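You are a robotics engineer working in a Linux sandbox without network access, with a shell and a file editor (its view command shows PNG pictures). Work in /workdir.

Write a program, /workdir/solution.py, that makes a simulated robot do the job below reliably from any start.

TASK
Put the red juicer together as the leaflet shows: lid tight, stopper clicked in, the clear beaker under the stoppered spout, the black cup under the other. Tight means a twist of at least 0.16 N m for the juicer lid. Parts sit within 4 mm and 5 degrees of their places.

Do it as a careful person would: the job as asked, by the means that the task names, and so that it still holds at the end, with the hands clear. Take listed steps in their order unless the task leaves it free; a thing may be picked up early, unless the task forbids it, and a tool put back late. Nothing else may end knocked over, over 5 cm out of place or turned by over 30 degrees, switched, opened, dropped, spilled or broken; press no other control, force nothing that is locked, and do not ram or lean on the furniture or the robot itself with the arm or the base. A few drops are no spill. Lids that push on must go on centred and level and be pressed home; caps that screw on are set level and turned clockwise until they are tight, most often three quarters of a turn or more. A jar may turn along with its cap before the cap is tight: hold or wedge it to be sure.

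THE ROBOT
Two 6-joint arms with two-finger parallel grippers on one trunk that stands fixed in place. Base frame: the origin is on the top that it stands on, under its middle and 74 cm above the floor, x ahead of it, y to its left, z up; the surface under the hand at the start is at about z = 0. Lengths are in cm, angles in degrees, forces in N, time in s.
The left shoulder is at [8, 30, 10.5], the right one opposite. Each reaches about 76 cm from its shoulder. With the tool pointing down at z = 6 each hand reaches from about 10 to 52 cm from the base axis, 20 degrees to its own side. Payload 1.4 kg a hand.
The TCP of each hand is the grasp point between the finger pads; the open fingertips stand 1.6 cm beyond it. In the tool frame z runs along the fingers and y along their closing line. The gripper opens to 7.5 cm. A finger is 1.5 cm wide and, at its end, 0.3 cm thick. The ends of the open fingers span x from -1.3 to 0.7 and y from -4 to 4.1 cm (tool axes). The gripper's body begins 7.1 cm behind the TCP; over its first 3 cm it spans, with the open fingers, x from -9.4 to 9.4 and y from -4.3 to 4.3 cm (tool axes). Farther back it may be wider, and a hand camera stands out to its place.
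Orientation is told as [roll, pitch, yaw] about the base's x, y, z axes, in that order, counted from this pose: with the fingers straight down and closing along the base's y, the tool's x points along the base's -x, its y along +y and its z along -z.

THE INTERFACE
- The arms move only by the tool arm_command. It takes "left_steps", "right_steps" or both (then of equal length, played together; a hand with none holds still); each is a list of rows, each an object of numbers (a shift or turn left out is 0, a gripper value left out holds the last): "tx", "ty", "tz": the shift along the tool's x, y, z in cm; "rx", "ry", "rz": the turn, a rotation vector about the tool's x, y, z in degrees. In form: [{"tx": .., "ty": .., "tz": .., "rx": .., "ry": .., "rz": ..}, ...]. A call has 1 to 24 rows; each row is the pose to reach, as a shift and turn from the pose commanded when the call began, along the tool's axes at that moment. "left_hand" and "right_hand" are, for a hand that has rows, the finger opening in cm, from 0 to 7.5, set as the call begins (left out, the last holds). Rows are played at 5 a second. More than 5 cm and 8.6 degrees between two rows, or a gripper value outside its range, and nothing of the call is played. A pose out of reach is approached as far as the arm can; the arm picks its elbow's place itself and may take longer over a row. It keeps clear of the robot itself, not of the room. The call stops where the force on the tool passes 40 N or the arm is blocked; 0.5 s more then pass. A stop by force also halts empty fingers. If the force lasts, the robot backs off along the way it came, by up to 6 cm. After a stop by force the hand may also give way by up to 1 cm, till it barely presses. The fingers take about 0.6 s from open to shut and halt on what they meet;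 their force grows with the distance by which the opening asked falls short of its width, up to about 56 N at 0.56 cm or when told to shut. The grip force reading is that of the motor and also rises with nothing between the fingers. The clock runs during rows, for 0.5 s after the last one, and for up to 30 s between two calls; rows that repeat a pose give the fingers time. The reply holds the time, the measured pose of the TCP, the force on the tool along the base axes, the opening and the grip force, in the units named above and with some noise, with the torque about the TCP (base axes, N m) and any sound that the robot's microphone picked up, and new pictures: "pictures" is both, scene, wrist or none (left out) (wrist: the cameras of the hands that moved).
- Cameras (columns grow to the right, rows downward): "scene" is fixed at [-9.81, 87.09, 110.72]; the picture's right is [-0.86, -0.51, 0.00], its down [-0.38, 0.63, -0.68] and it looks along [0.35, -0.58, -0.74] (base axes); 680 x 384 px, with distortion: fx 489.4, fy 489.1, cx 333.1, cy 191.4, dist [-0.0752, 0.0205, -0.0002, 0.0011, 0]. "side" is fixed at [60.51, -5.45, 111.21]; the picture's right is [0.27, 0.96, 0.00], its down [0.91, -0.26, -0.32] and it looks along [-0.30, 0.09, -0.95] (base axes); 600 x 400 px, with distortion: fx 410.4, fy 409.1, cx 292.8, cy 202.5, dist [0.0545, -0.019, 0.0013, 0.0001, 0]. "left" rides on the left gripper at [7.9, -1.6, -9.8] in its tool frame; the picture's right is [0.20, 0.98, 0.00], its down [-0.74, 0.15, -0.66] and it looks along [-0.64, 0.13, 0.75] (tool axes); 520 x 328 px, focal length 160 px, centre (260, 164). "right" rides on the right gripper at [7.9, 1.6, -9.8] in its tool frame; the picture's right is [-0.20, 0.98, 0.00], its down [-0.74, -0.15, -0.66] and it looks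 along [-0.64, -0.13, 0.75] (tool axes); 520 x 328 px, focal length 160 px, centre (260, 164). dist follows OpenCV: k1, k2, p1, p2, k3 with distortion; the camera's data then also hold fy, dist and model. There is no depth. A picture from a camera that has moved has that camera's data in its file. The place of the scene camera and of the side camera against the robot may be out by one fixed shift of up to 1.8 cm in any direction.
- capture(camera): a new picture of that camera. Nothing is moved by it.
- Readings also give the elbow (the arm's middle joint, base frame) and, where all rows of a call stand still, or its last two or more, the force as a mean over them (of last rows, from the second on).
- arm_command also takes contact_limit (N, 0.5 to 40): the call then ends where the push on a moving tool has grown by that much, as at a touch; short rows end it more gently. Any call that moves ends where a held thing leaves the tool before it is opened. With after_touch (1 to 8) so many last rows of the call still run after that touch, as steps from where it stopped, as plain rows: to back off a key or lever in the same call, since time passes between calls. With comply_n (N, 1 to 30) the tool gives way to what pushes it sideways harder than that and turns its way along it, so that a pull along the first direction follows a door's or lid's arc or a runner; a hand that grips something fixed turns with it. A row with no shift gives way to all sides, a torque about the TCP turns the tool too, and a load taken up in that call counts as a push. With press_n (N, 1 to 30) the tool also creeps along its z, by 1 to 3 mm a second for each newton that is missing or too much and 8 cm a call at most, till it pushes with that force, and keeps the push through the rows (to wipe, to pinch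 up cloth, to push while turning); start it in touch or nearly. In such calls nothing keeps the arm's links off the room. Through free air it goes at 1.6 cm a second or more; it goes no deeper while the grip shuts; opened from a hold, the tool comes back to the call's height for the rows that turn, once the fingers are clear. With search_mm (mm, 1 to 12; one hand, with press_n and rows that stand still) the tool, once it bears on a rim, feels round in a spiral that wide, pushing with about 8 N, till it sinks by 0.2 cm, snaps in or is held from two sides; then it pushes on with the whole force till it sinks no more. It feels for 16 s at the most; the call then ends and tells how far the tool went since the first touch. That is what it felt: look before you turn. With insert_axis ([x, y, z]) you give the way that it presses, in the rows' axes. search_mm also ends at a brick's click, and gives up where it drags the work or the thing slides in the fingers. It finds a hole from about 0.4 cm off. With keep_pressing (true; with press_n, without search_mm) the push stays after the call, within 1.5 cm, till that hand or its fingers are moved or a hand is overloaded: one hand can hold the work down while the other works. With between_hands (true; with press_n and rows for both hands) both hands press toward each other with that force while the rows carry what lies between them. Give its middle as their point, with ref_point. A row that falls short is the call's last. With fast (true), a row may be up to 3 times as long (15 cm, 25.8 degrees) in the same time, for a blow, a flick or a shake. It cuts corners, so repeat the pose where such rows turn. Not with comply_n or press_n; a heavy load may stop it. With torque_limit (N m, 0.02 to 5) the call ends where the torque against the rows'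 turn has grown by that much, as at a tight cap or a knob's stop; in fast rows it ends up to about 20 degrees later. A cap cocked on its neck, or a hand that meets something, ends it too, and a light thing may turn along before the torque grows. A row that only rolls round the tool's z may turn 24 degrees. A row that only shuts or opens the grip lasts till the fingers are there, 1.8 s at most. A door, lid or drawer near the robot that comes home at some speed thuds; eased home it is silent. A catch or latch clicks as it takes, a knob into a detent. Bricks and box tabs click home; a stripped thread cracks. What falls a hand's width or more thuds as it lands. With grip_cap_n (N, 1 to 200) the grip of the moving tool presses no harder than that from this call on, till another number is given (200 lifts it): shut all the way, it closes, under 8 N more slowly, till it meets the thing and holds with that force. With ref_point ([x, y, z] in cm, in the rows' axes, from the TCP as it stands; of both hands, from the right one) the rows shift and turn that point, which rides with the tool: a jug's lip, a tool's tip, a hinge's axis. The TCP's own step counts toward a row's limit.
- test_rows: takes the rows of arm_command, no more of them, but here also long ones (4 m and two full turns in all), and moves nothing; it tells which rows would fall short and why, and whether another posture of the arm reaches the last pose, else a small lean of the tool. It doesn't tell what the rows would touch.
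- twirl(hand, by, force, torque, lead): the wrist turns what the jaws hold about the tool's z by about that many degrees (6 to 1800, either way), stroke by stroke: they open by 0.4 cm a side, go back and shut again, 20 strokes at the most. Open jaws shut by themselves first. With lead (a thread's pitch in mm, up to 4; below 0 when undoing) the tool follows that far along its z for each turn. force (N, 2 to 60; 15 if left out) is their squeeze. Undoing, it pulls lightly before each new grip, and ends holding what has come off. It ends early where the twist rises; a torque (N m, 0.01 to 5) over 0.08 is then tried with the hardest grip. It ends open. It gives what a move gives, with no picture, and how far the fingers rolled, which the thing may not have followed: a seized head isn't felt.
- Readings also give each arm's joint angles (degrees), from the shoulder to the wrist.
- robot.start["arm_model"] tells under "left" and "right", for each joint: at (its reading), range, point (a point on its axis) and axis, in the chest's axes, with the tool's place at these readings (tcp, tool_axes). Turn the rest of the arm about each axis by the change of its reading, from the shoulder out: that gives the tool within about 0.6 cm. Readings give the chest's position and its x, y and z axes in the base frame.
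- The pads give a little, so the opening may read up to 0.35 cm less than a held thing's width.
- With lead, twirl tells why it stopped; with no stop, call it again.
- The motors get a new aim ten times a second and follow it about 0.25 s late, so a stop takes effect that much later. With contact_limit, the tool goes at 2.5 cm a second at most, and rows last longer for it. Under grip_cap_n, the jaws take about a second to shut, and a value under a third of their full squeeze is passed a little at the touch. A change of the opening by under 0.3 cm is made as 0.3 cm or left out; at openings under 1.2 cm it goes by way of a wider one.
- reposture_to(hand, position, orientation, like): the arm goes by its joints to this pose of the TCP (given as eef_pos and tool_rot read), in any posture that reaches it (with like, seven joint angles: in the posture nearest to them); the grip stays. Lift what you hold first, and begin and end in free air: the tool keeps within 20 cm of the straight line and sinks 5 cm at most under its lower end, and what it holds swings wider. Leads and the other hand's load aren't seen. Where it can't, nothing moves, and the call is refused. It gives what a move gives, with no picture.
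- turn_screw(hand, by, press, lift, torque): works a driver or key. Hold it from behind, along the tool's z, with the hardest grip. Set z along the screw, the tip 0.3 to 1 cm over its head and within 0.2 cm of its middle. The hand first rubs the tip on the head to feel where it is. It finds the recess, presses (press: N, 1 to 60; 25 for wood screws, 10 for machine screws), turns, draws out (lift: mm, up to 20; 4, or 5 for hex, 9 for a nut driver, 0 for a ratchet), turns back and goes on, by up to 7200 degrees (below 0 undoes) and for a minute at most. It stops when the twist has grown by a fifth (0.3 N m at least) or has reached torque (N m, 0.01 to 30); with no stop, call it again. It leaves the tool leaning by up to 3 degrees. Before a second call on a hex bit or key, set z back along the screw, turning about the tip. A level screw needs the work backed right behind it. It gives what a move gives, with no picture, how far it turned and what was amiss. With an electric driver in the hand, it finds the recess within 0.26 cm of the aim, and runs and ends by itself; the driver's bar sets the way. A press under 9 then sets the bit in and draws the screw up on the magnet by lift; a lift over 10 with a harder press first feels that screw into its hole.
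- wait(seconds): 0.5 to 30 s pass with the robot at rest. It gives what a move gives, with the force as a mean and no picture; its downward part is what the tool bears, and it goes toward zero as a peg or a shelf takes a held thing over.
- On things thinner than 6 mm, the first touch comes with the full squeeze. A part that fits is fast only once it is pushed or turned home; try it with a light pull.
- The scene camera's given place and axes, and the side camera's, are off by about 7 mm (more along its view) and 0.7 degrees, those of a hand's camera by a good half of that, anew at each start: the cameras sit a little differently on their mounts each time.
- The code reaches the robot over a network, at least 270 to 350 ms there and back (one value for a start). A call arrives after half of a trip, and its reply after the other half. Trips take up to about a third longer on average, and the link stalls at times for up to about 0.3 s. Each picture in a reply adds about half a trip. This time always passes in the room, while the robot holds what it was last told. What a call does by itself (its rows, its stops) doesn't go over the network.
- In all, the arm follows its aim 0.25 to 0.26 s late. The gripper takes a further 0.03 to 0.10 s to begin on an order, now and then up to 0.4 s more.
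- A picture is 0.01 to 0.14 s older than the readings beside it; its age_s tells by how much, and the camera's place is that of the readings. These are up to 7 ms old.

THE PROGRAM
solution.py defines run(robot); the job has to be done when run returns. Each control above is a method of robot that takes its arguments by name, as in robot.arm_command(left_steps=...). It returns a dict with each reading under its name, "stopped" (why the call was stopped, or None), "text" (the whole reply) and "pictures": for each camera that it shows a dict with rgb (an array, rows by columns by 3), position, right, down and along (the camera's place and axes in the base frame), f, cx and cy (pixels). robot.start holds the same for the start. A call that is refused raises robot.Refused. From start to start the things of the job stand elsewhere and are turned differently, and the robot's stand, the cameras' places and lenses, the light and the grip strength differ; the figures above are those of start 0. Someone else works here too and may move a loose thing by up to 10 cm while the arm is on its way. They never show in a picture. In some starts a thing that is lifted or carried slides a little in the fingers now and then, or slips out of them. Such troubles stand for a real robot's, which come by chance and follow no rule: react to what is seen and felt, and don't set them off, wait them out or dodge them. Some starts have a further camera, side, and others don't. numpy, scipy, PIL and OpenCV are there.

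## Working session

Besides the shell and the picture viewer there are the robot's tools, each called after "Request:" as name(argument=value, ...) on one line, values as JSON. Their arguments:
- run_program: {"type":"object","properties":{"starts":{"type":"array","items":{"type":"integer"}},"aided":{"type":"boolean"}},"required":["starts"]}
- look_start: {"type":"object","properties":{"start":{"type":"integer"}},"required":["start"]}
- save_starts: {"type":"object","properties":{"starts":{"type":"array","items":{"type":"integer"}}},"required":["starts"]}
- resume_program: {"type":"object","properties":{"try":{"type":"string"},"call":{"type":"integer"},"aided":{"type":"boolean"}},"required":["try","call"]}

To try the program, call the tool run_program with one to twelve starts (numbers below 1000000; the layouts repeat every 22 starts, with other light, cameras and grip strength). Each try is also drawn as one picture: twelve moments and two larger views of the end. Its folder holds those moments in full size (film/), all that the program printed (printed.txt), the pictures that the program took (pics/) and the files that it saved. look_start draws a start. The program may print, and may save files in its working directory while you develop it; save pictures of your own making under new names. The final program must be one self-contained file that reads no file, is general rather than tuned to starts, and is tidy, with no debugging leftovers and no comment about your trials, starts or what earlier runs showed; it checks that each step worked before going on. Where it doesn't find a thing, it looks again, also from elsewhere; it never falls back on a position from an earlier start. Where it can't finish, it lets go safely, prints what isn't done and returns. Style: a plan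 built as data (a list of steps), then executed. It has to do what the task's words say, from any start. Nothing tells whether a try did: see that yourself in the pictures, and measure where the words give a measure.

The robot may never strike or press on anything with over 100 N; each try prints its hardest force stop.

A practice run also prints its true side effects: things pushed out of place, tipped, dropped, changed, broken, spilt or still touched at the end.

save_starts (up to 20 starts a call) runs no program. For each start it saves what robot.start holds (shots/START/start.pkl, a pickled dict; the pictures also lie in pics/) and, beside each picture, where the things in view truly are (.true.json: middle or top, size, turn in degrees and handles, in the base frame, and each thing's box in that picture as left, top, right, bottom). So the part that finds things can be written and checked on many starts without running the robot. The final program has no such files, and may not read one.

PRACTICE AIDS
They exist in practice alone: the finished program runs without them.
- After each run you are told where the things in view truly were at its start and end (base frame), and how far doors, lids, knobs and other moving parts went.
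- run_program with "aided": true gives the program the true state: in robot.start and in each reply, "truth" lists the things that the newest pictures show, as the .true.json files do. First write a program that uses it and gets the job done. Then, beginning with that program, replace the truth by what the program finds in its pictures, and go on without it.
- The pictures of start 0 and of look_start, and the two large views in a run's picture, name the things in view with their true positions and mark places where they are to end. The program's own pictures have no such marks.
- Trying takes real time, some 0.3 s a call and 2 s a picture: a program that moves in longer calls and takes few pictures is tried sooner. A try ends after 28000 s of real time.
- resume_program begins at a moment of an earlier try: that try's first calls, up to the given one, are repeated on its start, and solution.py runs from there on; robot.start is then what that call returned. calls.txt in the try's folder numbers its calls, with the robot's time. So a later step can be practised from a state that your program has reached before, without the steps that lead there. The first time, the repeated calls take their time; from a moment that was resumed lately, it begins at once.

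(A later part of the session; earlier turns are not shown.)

```bash
cd /workdir && ls -la . src tools && wc -l src/*.py
```

```text
.:
total 48
drwxr-xr-x  9 agent agent 4096 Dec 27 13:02 .
drwxr-xr-x 22 root  root  4096 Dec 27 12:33 ..
drwxr-xr-x  2 agent agent 4096 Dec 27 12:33 pics
drwxr-xr-x 31 agent agent 4096 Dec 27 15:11 runs
drwxr-xr-x 41 agent agent 4096 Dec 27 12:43 shots
-rw-r--r--  1 agent agent  999 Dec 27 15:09 solution.py
drwxr-xr-x  3 agent agent 4096 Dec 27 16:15 src
drwxr-xr-x  3 agent agent 4096 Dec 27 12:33 start0
drwxr-xr-x  3 agent agent 4096 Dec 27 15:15 tools
drwxr-xr-x  2 agent agent 4096 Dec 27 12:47 view

src:
total 140
drwxr-xr-x 3 agent agent  4096 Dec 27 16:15 .
drwxr-xr-x 9 agent agent  4096 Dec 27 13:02 ..
drwxr-xr-x 2 agent agent  4096 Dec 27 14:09 __pycache__
-rw-r--r-- 1 agent agent  6909 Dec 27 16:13 belief.py
-rw-r--r-- 1 agent agent 10755 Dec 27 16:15 cell.py
-rw-r--r-- 1 agent agent  8733 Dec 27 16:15 finding.py
-rw-r--r-- 1 agent agent  9262 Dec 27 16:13 geometry.py
-rw-r--r-- 1 agent agent 16398 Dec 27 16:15 handling.py
-rw-r--r-- 1 agent agent  8253 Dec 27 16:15 hands.py
-rw-r--r-- 1 agent agent 12651 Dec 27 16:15 job.py
-rw-r--r-- 1 agent agent  7915 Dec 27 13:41 kinematics.py
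-rw-r--r-- 1 agent agent  6614 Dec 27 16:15 parts.py
-rw-r--r-- 1 agent agent  7611 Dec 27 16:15 planning.py
-rw-r--r-- 1 agent agent 12194 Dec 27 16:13 vision.py

tools:
total 156
drwxr-xr-x 3 agent agent 4096 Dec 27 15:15 .
drwxr-xr-x 9 agent agent 4096 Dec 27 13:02 ..
drwxr-xr-x 2 agent agent 4096 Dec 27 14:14 __pycache__
-rw-r--r-- 1 agent agent 4113 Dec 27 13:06 ba.py
-rw-r--r-- 1 agent agent  460 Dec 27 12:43 common.py
-rw-r--r-- 1 agent agent  358 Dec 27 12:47 crop.py
-rw-r--r-- 1 agent agent 1376 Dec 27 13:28 dev.py
-rw-r--r-- 1 agent agent 1170 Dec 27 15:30 ds.py
-rw-r--r-- 1 agent agent 1502 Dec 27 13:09 err.py
-rw-r--r-- 1 agent agent 1712 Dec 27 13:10 err2.py
-rw-r--r-- 1 agent agent 1865 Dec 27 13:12 err3.py
-rw-r--r-- 1 agent agent 1800 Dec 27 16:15 feas.py
-rw-r--r-- 1 agent agent 6879 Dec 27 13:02 fit0.py
-rw-r--r-- 1 agent agent  413 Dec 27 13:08 g2.py
-rw-r--r-- 1 agent agent  934 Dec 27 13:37 g3.py
-rw-r--r-- 1 agent agent 1705 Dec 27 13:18 g4.py
-rw-r--r-- 1 agent agent 3574 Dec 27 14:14 harness.py
-rw-r--r-- 1 agent agent 1551 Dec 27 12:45 kin.py
-rwxr-xr-x 1 agent agent  115 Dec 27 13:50 last.sh
-rw-r--r-- 1 agent agent 2286 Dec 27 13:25 models0.py
-rw-r--r-- 1 agent agent  721 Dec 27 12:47 mont.py
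-rw-r--r-- 1 agent agent 3209 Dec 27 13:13 p.json
-rw-r--r-- 1 agent agent 4297 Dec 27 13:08 pm.py
-rwxr-xr-x 1 agent agent  146 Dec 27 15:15 py
-rw-r--r-- 1 agent agent 2650 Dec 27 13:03 rz.py
-rw-r--r-- 1 agent agent  510 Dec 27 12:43 sheet.py
-rw-r--r-- 1 agent agent 1735 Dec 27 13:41 survey.py
-rw-r--r-- 1 agent agent  935 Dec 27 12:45 t1.py
-rw-r--r-- 1 agent agent  506 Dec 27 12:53 t2.py
-rw-r--r-- 1 agent agent 1454 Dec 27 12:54 t3.py
-rw-r--r-- 1 agent agent  715 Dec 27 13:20 t4.py
-rw-r--r-- 1 agent agent  657 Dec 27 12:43 tab.py
-rw-r--r-- 1 agent agent 2373 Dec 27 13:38 wires.py
-rw-r--r-- 1 agent agent 3971 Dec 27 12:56 xlib.py
-rw-r--r-- 1 agent agent  596 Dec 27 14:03 xp.py
-rw-r--r-- 1 agent agent 1875 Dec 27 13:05 zoom.py
   153 src/belief.py
   205 src/cell.py
   147 src/finding.py
   214 src/geometry.py
   358 src/handling.py
   163 src/hands.py
   284 src/job.py
   132 src/kinematics.py
   133 src/parts.py
   154 src/planning.py
   218 src/vision.py
  2161 total
```

```bash
cd /workdir/src && cat geometry.py parts.py kinematics.py
```

```text
import numpy as np
from scipy.spatial import ConvexHull
from scipy.spatial.transform import Rotation
# --- cut ---

# ----------------------------------------------------------------------------------------
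# Poses and solids.  Lengths are in cm; a pose is a 4 x 4 matrix.
# ----------------------------------------------------------------------------------------

UP = np.array([0.0, 0.0, 1.0])
TOOL_DOWN = np.diag([-1.0, 1.0, -1.0])


def rotation(vector):
    """The matrix of a rotation vector in radians."""
    return Rotation.from_rotvec(vector).as_matrix()


def euler(order, *degrees):
    """Rotation matrices from turns about the named axes; the angles may be arrays."""
    angles = np.stack(np.broadcast_arrays(*degrees), axis=-1)
    matrices = Rotation.from_euler(order, angles.reshape(-1, len(order)), degrees=True).as_matrix()
    return matrices.reshape(*angles.shape[:-1], 3, 3)


def turn_of(matrix):
    """The rotation vector, in radians, of a rotation matrix or pose."""
    return Rotation.from_matrix(matrix[..., :3, :3]).as_rotvec()


def pose(position=(0, 0, 0), axes=np.eye(3)):
    """A pose, or an array of them."""
    result = np.zeros((*np.broadcast_shapes(np.shape(position)[:-1], np.shape(axes)[:-2]), 4, 4))
    result[..., :3, :3], result[..., :3, 3], result[..., 3, 3] = axes, position, 1
    return result


def standing(x=0.0, y=0.0, z=0.0, yaw=0.0):
    return pose(np.stack(np.broadcast_arrays(x, y, z), axis=-1), euler("z", yaw))


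def inverse(frame):
    return pose(-frame[:3, :3].T @ frame[:3, 3], frame[:3, :3].T)


def apply(frame, points):
    """The points carried by a pose, or by each of an array of poses."""
    origin = frame[:3, 3] if frame.ndim == 2 else frame[..., None, :3, 3]
    return np.asarray(points) @ np.swapaxes(frame[..., :3, :3], -1, -2) + origin


def nudged(frame, twist):
    """The pose shifted by twist[:3] and turned about its origin by twist[3:], in world axes."""
    return pose(frame[:3, 3] + twist[:3], rotation(twist[3:]) @ frame[:3, :3])


def twisted(frame, twist):
    """The pose shifted by twist[:3] and turned about its origin by twist[3:], in its own axes."""
    return frame @ pose(twist[:3], rotation(twist[3:]))


def adjoint(frame):
    """The matrix that takes a twist from a frame's own axes and origin to its parent's."""
    axes = frame[:3, :3]
    return np.block([[axes, np.cross(frame[:3, 3], axes.T).T], [np.zeros((3, 3)), axes]])


def spreads(shift, turn):
    """Standard deviations of a twist, from cm and degrees."""
    return np.r_[np.broadcast_to(shift, 3), np.radians(np.broadcast_to(turn, 3))]


def twist_between(start, end):
    return np.r_[end[:3, 3] - start[:3, 3], turn_of(end[:3, :3] @ start[:3, :3].T)]


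def shifted(frame, shift):
    return pose(frame[..., :3, 3] + shift, frame[..., :3, :3])


def yaw_of(frame):
    return np.degrees(np.arctan2(frame[1, 0] - frame[0, 1], frame[0, 0] + frame[1, 1]))


def tilt_of(frame):
    return np.degrees(np.arccos(np.clip(frame[2, 2], -1, 1)))


def wrapped(degrees, period=360):
    return (degrees + period / 2) % period - period / 2


def unit(vectors):
    return vectors / np.maximum(np.linalg.norm(vectors, axis=-1, keepdims=True), 1e-9)


def along_lines(starts, ends, spacing):
    """Points spread over line segments, and the direction of the segment at each."""
    counts = np.round(np.linalg.norm(ends - starts, axis=1) / spacing + 0.25).astype(int)
    line = np.repeat(np.arange(len(counts)), counts)
    share = (np.arange(len(line)) - (np.cumsum(counts) - counts)[line] + 0.5) / counts[line]
    spans = (ends - starts)[line]
    return starts[line] + share[:, None] * spans, unit(spans)


def circle(radius, height, spacing):
    count = max(8, int(2 * np.pi * radius / spacing))
    turns = (np.arange(count) + 0.5) * 2 * np.pi / count
    return np.c_[radius * np.cos(turns), radius * np.sin(turns), np.full(count, height)]


def thinned(points, spacing):
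    """One of the points for each cell of a grid."""
    return points[np.unique(np.floor(points / spacing), axis=0, return_index=True)[1]]


class Lathe:
    """A surface of revolution about the z axis of a frame, from (radius, height) pairs.

    rough is how far the true edges may lie from its own.
    """

    def __init__(self, paint, *profile, frame=np.eye(4), rough=0.0):
        self.paint, self.frame, self.rough = paint, frame, rough
        self.round = np.array_equal(frame, np.eye(4))
        self.profile = np.array(profile, float)
        self.r0, self.z0 = self.profile[:-1].T
        self.dr, self.dz = np.diff(self.profile, axis=0).T
        self.dz = np.where(np.abs(self.dz) < 1e-3, 1e-3, self.dz)
        self.slope = self.dr / self.dz
        turns = np.radians(np.arange(0, 360, 15))
        self.corners = apply(frame, [(r * np.cos(a), r * np.sin(a), z) for r, z in profile for a in turns])

    def hits(self, eye, rays):
        """Distances along the rays to each crossing, one column for each possible one."""
        eye, rays = apply(inverse(self.frame), eye), rays @ self.frame[:3, :3]
        radius, growth = self.r0 + self.slope * (eye[2] - self.z0), rays[:, 2:] * self.slope
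        a = (rays[:, :2] ** 2).sum(1, keepdims=True) - growth ** 2
        b = (rays[:, :2] @ eye[:2])[:, None] - radius * growth
        with np.errstate(invalid="ignore", divide="ignore"):
            root = np.sqrt(b * b - a * (eye[:2] @ eye[:2] - radius ** 2))
            reach = np.stack([(-b - root) / a, (-b + root) / a], axis=1)
            share = (eye[2] + reach * rays[:, 2, None, None] - self.z0) / self.dz
            reach = np.where((share >= 0) & (share <= 1) & (reach > 0), reach, np.inf)
        return reach.reshape(len(rays), 2 * len(self.dz))

    def outline(self, eye, spacing):
        """Points and tangents of the rims, and of the flanks as seen from the eye."""
        eye = apply(inverse(self.frame), eye)
        points, tangents = [], []
        for radius, height in np.unique(self.profile[self.profile[:, 0] > 0], axis=0):
            points.append(circle(radius, height, spacing))
            tangents.append(points[-1][:, [1, 0, 2]] * (-1 / radius, 1 / radius, 0))
        cosine = (self.r0 + self.slope * (eye[2] - self.z0)) / max(np.hypot(*eye[:2]), 1e-6)
        seen = np.abs(cosine) < 1
        for side in (-1, 1):
            turns = np.arctan2(eye[1], eye[0]) + side * np.arccos(cosine[seen])
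            ends = [np.c_[r * np.cos(turns), r * np.sin(turns), z]
                    for r, z in (self.profile[:-1][seen].T, self.profile[1:][seen].T)]
            flank = along_lines(*ends, spacing)
            points.append(flank[0])
            tangents.append(flank[1])
        return apply(self.frame, np.vstack(points)), np.vstack(tangents) @ self.frame[:3, :3].T

    def surface(self, spacing):
        section = np.vstack([self.profile, along_lines(self.profile[:-1], self.profile[1:], spacing)[0]])
        return apply(self.frame, np.vstack([circle(radius, height, spacing) for radius, height in section]))


class Hull:
    """The convex hull of some points."""

    def __init__(self, paint, corners):
        self.paint, self.corners, self.rough = paint, np.array(corners, float), 0.0
        self.round = np.abs(self.corners[:, :2].mean(0)).max() < 0.01
        hull = ConvexHull(self.corners)
        self.facets, self.planes = hull.equations, np.unique(hull.equations.round(7), axis=0)
        self.triangles = self.corners[hull.simplices]
        self.edges = np.array([(facet, other, *np.delete(hull.simplices[facet], k))
                               for facet, others in enumerate(hull.neighbors)
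                               for k, other in enumerate(others) if facet < other])

    def hits(self, eye, rays):
        rate = rays @ self.planes[:, :3].T
        reach = -(self.planes[:, :3] @ eye + self.planes[:, 3]) / np.where(rate == 0, 1e-12, rate)
        enter = np.where(rate < 0, reach, -np.inf).max(1)
        leave = np.where(rate >= 0, reach, np.inf).min(1)
        return np.where((enter < leave) & (enter > 0), enter, np.inf)[:, None]

    def outline(self, eye, spacing):
        facing = self.facets[:, :3] @ eye + self.facets[:, 3] > 0
        edges = self.edges[facing[self.edges[:, 0]] != facing[self.edges[:, 1]]]
        return along_lines(self.corners[edges[:, 2]], self.corners[edges[:, 3]], spacing)

    def surface(self, spacing):
        points = [self.corners]
        for a, b, c in self.triangles:
            count = int(max(np.linalg.norm(b - a), np.linalg.norm(c - a)) / spacing) + 2
            shares = np.linspace(0, 1, count)[:, None]
            points.append(along_lines(a + shares * (b - a), a + shares * (c - a), spacing)[0])
        return np.vstack(points)


def box(paint, xs, ys, zs, yaw=0):
    corners = np.array([(x, y, z) for x in xs for y in ys for z in zs], float)
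    return Hull(paint, corners @ euler("z", yaw).T)


def rounded_prism(paint, power, *profile):
    """A solid whose sections are superellipses, from (half width, height) pairs."""
    turns = np.radians(np.arange(0, 360, 10))
    ring = np.c_[np.cos(turns), np.sin(turns)]
    ring /= ((np.abs(ring) ** power).sum(1) ** (1 / power))[:, None]
    return Hull(paint, [(*(half * point), z) for half, z in profile for point in ring])
from dataclasses import dataclass
from scipy.spatial import cKDTree
from geometry import *
# --- cut ---

# ----------------------------------------------------------------------------------------
# The juicer's parts.  Each has its origin on its axis, at its foot.  On the base and the
# drum the post and its fork lie along +y, the juice spout along -x, the pulp spout along +x.
# ----------------------------------------------------------------------------------------


@dataclass(frozen=True)
class Paint:
    """Red, green and blue as shares of the table's brightness, and how widely they vary."""
    colour: tuple
    shading: float          # in the logarithm of the brightness
    tinge: float            # in each colour's share of the brightness
    opacity: float = 1.0


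BLACK, BROWN = Paint((0.25, 0.25, 0.25), 0.7, 0.1), Paint((0.31, 0.26, 0.23), 0.6, 0.1)
RED, ORANGE = Paint((0.55, 0.19, 0.19), 0.45, 0.42), Paint((0.62, 0.44, 0.24), 0.4, 0.22)
GREEN, STEEL = Paint((0.45, 0.7, 0.31), 0.45, 0.15), Paint((0.62, 0.64, 0.66), 0.6, 0.06)
MESH, TABLE = Paint((0.5, 0.46, 0.43), 0.35, 0.12), Paint((0.9, 0.9, 0.9), 0.25, 0.06)
SMOKE, HAZE = (Paint((0.69, 0.66, 0.635), 0.17, 0.028, opacity) for opacity in (0.14, 0.45))
FROST = Paint((0.8, 0.82, 0.81), 0.12, 0.022, 0.36)


@dataclass
class Grip:
    """A pinch across a knob (radius 0) or across the wall of a rim."""
    radius: float
    height: float
    width: float
    opening: float
    depth: float            # from the fingertips back to the pinched point
    force: float = 200.0

    def poses(self, headings, tilt):
        """Tool poses in the part's frame; a rim is pinched on either side of the heading."""
        axes = euler("y", -tilt) @ TOOL_DOWN
        sides = (-self.radius, self.radius) if self.radius else (0.0,)
        return np.concatenate([standing(yaw=headings) @ pose((0, side, self.height), axes)
                               @ pose((-0.2, 0, self.depth - FINGERTIP)) for side in sides])


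class Part:
    """A shape to recognise and keep clear of; its look repeats every `period` degrees (0: round)."""

    def __init__(self, solids, grip=None, period=0):
        self.solids, self.grip, self.period = solids, grip, period
        points = thinned(np.vstack([solid.surface(0.15) for solid in solids]), 0.2)
        self.tree, self.skin = cKDTree(points), thinned(points, 1.4)
        self.height, self.radius = points[:, 2].max(), np.hypot(*points[:, :2].T).max()
        self.middle = UP * self.height / 2
        self.span = np.linalg.norm(points - self.middle, axis=1).max()


def ring(paint, inner, outer, bottom, top):
    return Lathe(paint, (inner, bottom), (outer, bottom), (outer, top), (inner, top), (inner, bottom))


def slab(paint, yaw, thickness, *section):
    """A plate that stands along a radius, from (radius, height) pairs."""
    corners = [(radius, side * thickness / 2, height) for radius, height in section for side in (-1, 1)]
    return Hull(paint, corners @ euler("z", yaw).T)


FINGERTIP = 1.6
SOCKET = (-9.22, 0.0, 3.54)
PARTS = {
    "base": Part([
        rounded_prism(RED, 2.53, (5.95, 0), (6.15, 3), (6.15, 7), (5.89, 11.17)),
        rounded_prism(BLACK, 2.53, (5.89, 11.17), (5.85, 12.26), (5.65, 12.46), (2, 12.73)),
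        Hull(BLACK, [(side * x, y, z) for side in (-1, 1) for x, y, z in
                     [(x, y, z) for x, y in ((1.19, 7.11), (1.42, 7.34), (1.42, 9.04), (1.19, 9.27))
                      for z in (0, 17.5)] + [(1.02, 7.51, 17.96), (1.02, 8.87, 17.96)]]),
        box(BLACK, (-1.12, 1.12), (5.5, 7.3), (0, 11.9)),
        box(BLACK, (-1.1, 1.1), (-6.39, -6), (2.54, 6.5)),
        Lathe(STEEL, (1.28, 12.86), (0.5, 12.96)),
        Lathe(STEEL, (0.5, 13), (0.5, 14.8), (0, 15.3), rough=1)], period=360),
    "drum": Part([
        ring(BLACK, 6.39, 6.54, 0, 0.74),
        Lathe(SMOKE, (6.39, 0.7), (6.39, 7.45)),
        Lathe(SMOKE, (6.15, 0.3), (6.15, 7.45), rough=1),
        Lathe(BLACK, (0, 6.2), (1.08, 6.2), (1.08, 10.78), (0, 10.78),
              frame=pose((0, 0, 1.16), euler("y", -90))),
        Lathe(BLACK, (1.04, 2), (1.04, SOCKET[2]), (0, SOCKET[2]), frame=standing(SOCKET[0])),
        box(BLACK, (6.2, 10.36), (-1.61, 1.61), (0.19, 2.17)),
        box(BLACK, (1.59, 2.0), (6.1, 8.58), (0.31, 4.4)),
        box(BLACK, (-2.0, -1.59), (6.1, 8.58), (0.31, 4.4))],
        Grip(6.28, 6.5, 0.25, 2.4, 1.4), period=360),
    "wiper": Part([
        ring(BLACK, 5.53, 5.96, 0, 0.42), ring(BLACK, 3.07, 3.7, 0, 0.5), ring(BLACK, 4.24, 4.59, 3.8, 4.95),
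        *(box(BLACK, (3.1, 5.6), (-0.3, 0.3), (0, 0.42), yaw) for yaw in range(45, 360, 90)),
        *(slab(BLACK, yaw, 0.57, (3.51, 0.5), (3.84, 0.5), (4.29, 3.9), (4.62, 3.9)) for yaw in range(45, 360, 90)),
        *(slab(GREEN, yaw, 0.3, (4.17, 0.4), (5.94, 0.4), (5.94, 3.5), (4.5, 4.2)) for yaw in (45, 225))],
        Grip(4.42, 4.55, 0.35, 2.0, 0.7), period=180),
    "strainer": Part([
        Lathe(ORANGE, (3.75, 4.54), (4.06, 4.54), (4.1, 6.28), (3.85, 6.28), (3.75, 4.54)),
        Lathe(ORANGE, (2.67, 0), (2.95, 0), (3.05, 0.77), (2.82, 0.77), (2.67, 0)),
        Lathe(MESH, (2.75, 0.7), (3.85, 4.55), rough=1)],
        Grip(3.96, 5.85, 0.25, 2.0, 0.7)),
    "auger": Part([
        Lathe(BROWN, (0, 0), (2.34, 0), (2.36, 0.45)),
        Lathe(BROWN, (2.36, 0.45), (3.13, 5.06), (1.09, 6), rough=0.2),
        Lathe(BROWN, (1.09, 6), (1.06, 7.28), (0, 7.28))],
        Grip(0, 6.85, 2.15, 4.5, 0.8, 25)),
    "lid": Part([
        ring(BLACK, 6.8, 6.93, 0, 1.21),
        Lathe(HAZE, (6.7, 0), (6.7, 1.25), (2.49, 2), rough=1),
        Lathe(HAZE, (2.49, 2), (2.49, 7.41)),
        Lathe(SMOKE, (2.25, 2), (2.25, 7.41), rough=1),
        Lathe(SMOKE, (2.49, 5.05), (2.85, 5.05), (2.85, 5.4), (2.49, 5.4), rough=1)],
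        Grip(0, 5.4, 5.7, 7.5, 1.3)),
    "hopper": Part([
        Lathe(RED, (2.7, 0), (2.87, 0), (2.87, 2.05), (5.38, 3.93), (5.5, 5.1), (5.3, 5.1), (5.2, 4.0),
              (2.6, 2.1), (2.7, 0))],
        Grip(5.37, 4.75, 0.2, 1.8, 0.7)),
    "pusher": Part([
        Lathe(BLACK, (0, 0), (1.9, 0), (2.09, 5.01), (2.43, 5.01), (2.43, 5.48), (1.32, 5.48), (1.26, 8.84),
              (0, 8.84))],
        Grip(0, 7.6, 2.55, 5.0, 1.3)),
    "stopper": Part([
        Lathe(GREEN, (0, 0), (0.65, 0), (0.65, 1.19), (1.15, 1.19), (1.15, 2.42), (0, 2.42))],
        Grip(0, 1.95, 2.3, 4.5, 0.7)),
    "beaker": Part([
        Lathe(FROST, (0, 0), (3.03, 0), (3.52, 10.5))],
        Grip(3.38, 9.7, 0.2, 2.0, 1.2, 30)),
    "cup": Part([
        Lathe(BLACK, (0, 0), (2.95, 0), (3.49, 10.47), (3.3, 10.47))],
        Grip(3.38, 9.7, 0.2, 2.0, 1.2, 30)),
}
from parts import *
# --- cut ---

# ----------------------------------------------------------------------------------------
# The arms' build.  Joint angles are in degrees, six to an arm, from the shoulder out.
# ----------------------------------------------------------------------------------------

SIDES = {"left": 1, "right": -1}
JOINTS = [0, 1, 3, 4, 5, 6]         # the readings list a seventh joint, which is locked

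# A finger in tool axes, with y counted outward from its pad: two convex pieces, and the
# edges of it that the hand's camera sees.
KNEE = [(0.68, 0, -1.2), (0.68, 0.68, -1.2), (-3.0, 0.1, -1.2), (-3.0, 0.4, -1.2)]
FINGER = ([(0.68, 0, 1.62), (0.68, 0.22, 1.62), (-0.4, 0, 1.62), (-0.4, 0.22, 1.62), *KNEE],
          [*KNEE, (0.7, 2.35, -5.15), (0.7, 0.5, -6.8), (0.7, 2.45, -6.8), (-8.6, 0.35, -6.6), (-8.6, 2.45, -6.8)])
FINGER_EDGES = np.array([[(0.66, 0.66, -1.0), (0.66, 0.24, 1.3)], [(0.7, 2.1, -4.75), (0.7, 0.8, -1.6)],
                         [(-1.6, -0.02, 0.3), (-5.0, 0.2, -3.4)], [(0.46, 0.17, 1.64), (0.46, 0.09, 1.64)]])
HAND_CAMERA = np.array([7.85, -1.62, -9.85])


def beads(start, end, radius):
    """Spheres (x, y, z, radius) that stand in for a rod."""
    count = int(np.linalg.norm(np.subtract(end, start)) / radius) + 2
    return np.c_[np.linspace(start, end, count), np.full(count, radius)]


def carried(frames, spheres):
    points = apply(frames, spheres[:, :3])
    return np.concatenate([points, np.broadcast_to(spheres[:, 3:], (*points.shape[:-1], 1))], axis=-1)


FINGER_SPHERES = np.vstack([
    beads((0.54, 0.12, 1.47), (-0.3, 0.12, 1.47), 0.14), beads((0.46, 0.15, 1.1), (0.35, 0.33, -1.2), 0.25),
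    beads((-0.5, 0.14, 1.15), (-2.7, 0.25, -1.3), 0.22), beads((-0.3, 0.22, 0.2), (-1.2, 0.3, -1.3), 0.3),
    beads((0.28, 0.38, -1.5), (0.25, 1.88, -5.1), 0.43), beads((0.25, 0.55, -2.2), (0.25, 0.9, -6.2), 0.45),
    beads((-2.8, 0.5, -1.9), (-8.0, 0.9, -6.2), 0.55), beads((-1.1, 0.6, -2.2), (-1.8, 1.3, -5.0), 0.7),
    beads((-0.4, 1.5, -5.9), (-7.8, 1.5, -6.4), 1.1)])
PALM_SPHERES = np.vstack(
    [beads((x, -3.2, -8.2), (x, 3.2, -8.2), 1.8) for x in (-1.1, -4.4, -7.6)]
    + [beads((-4.4, 0, -11), (-4.4, 0, -17), 3.5)])
MAST_SPHERES = np.vstack([beads((0, 0, 0), (0, 0, 1), 5.8), beads((0, 0, 6), (-11, 0, 37), 3.5),
                          beads((-11, 0, 37), (-10, 0, 62), 5)])


class Chain:
    """An arm's kinematics: a turntable, three parallel hinges, a sideways hinge and a roll."""

    def __init__(self, side, start):
        model = start["arm_model"][side]
        chest = pose(start["chest position"], np.transpose(start["chest axes"]))
        self.mirror = np.array([SIDES[side], 1, 1, 1, SIDES[side], SIDES[side]])
        angles = np.radians(self.joints(model["at"]))
        points = apply(chest, model["point"])[JOINTS]
        roll_axis = chest[:3, :3] @ model["axis"][-1]
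        wrist = points[5] + roll_axis * ((points[4] - points[5]) @ roll_axis)
        self.limits = np.sort(self.joints(np.transpose(model["range"])).T)
        self.foot = points[0] * (1, 1, 0)
        self.wrist = np.array(model["tool_axes"]) @ (chest[:3, :3].T @ (wrist - chest[:3, 3]) - model["tcp"])
        # In the arm's upright plane a point is the complex number reach + i * height.
        knots = (np.vstack([points[1:4], wrist]) - self.foot) @ (np.cos(angles[0]), -np.sin(angles[0]), 1j)
        self.shoulder, self.links = knots[0], np.diff(knots) * np.exp(1j * np.cumsum(angles[1:4]))
        camera = HAND_CAMERA * (1, SIDES[side], 1)
        self.palm = np.vstack([PALM_SPHERES, beads((-1, 0, -12), camera, 1.0), np.r_[camera, 2.1]])
        self.column = np.vstack([beads(self.foot + 3 * UP, self.foot + 10 * UP, 5.0),
                                 beads(self.foot - (0, 8, 2.5), self.foot + (0, 8, -2.5), 4.5)])

    def joints(self, reading):
        """Joint angles as read, with those of the right arm counted like those of the left."""
        middle = np.array([0, 0, 0, 0, 90, 0])
        return middle + self.mirror * (np.asarray(reading)[..., JOINTS] - middle)

    def forward(self, joints):
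        """The tool's pose, and the places of shoulder, elbow, forearm's end and wrist."""
        joints = np.asarray(joints, float)
        pitches = np.cumsum(joints[..., 1:4], axis=-1)
        plane = self.shoulder + np.cumsum(self.links * np.exp(-1j * np.radians(pitches)), axis=-1)
        plane = np.insert(plane, 0, self.shoulder, axis=-1)
        heading = euler("z", -joints[..., 0])
        knots = self.foot + plane.real[..., None] * heading[..., None, :, 0] + plane.imag[..., None] * UP
        axes = heading @ euler("YXZ", pitches[..., 2] - 180, joints[..., 4] - 90, joints[..., 5]) @ TOOL_DOWN
        return pose(knots[..., 3, :] - axes @ self.wrist, axes), knots

    def solve(self, tools):
        """The joints for tool poses; out of reach, the elbow comes out straight."""
        wrist = tools[..., :3, 3] + tools[..., :3, :3] @ self.wrist - self.foot
        heading = np.degrees(np.arctan2(wrist[..., 1], wrist[..., 0]))
        turn = euler("z", -heading) @ tools[..., :3, :3] @ TOOL_DOWN
        pitch = np.pi + np.arctan2(turn[..., 0, 2], turn[..., 2, 2])
        lean = np.pi / 2 - np.arcsin(np.clip(turn[..., 1, 2], -1, 1))
        roll = np.arctan2(turn[..., 1, 0], turn[..., 1, 1])
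        span = (np.hypot(wrist[..., 0], wrist[..., 1]) + 1j * wrist[..., 2]
                - self.shoulder - self.links[2] * np.exp(-1j * pitch))
        upper, fore = np.abs(self.links[:2])
        bend = np.arccos(np.clip((np.abs(span) ** 2 - upper ** 2 - fore ** 2) / (2 * upper * fore), -1, 1))
        elbow = bend + np.angle(self.links[1] / self.links[0])
        shoulder = np.angle((self.links[0] + self.links[1] * np.exp(-1j * elbow)) / span)
        angles = np.degrees([shoulder, elbow, pitch - shoulder - elbow, lean, roll])
        return np.stack([-heading, *angles], axis=-1)

    def leeway(self, joints):
        """Degrees left to the nearest joint limit or awkward posture."""
        room = np.minimum(joints - self.limits[:, 0], self.limits[:, 1] - joints)
        wrist = self.forward(joints)[1][..., 3, :2] - self.foot[:2]
        awkward = [(joints[..., 2] - 25) / 2, room[..., 4] - 10, 3 * (np.linalg.norm(wrist, axis=-1) - 7)]
        return np.minimum(room.min(-1), np.min(awkward, axis=0))

    def axes(self, joints):
        """A point on each joint's axis, and the axis."""
        tool, knots = self.forward(joints)
        hinge = euler("z", -joints[0])[:, 1]
        sideways = euler("ZY", -joints[0], joints[1:4].sum() - 180)[:, 0]
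        return np.vstack([self.foot, knots, knots[3]]), np.array([-UP, hinge, hinge, hinge, sideways, -tool[:3, 2]])

    def wrist_loads(self, joints):
        """The torque, in N m, that the hand's weight puts on each of the wrist's joints."""
        points, axes = self.axes(joints)
        hand, motor = apply(self.forward(joints)[0], (-3.5, 0, -8)), points[4] + 4 * axes[4]
        torques = np.cross(hand - points, -0.059 * UP) + np.cross(motor - points, -0.039 * UP)
        return (torques * axes).sum(1) * (0, 0, 0, 1, 1, 1)

    def hand_spheres(self, tools, opening):
        finger = FINGER_SPHERES + (0, opening / 2, 0, 0)
        return carried(tools, np.vstack([finger, finger * (1, -1, 1, 1), self.palm]))

    def link_spheres(self, joints):
        knots = self.forward(joints)[1]
        motor = knots[..., 3, :] + 4 * euler("ZY", -joints[..., 0], joints[..., 1:4].sum(-1) - 180)[..., 0]
        points = np.concatenate([np.linspace(knots[..., 0, :], knots[..., 1, :], 6, axis=-2)[..., 1:, :],
                                 np.linspace(knots[..., 1, :], knots[..., 2, :], 7, axis=-2),
                                 motor[..., None, :]], axis=-2)
        radii = np.broadcast_to([4.5] * 4 + [6, 6.5, 6.5] + [4.8] * 5 + [4.2], points.shape[:-1])
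        return np.concatenate([points, radii[..., None]], axis=-1)
```

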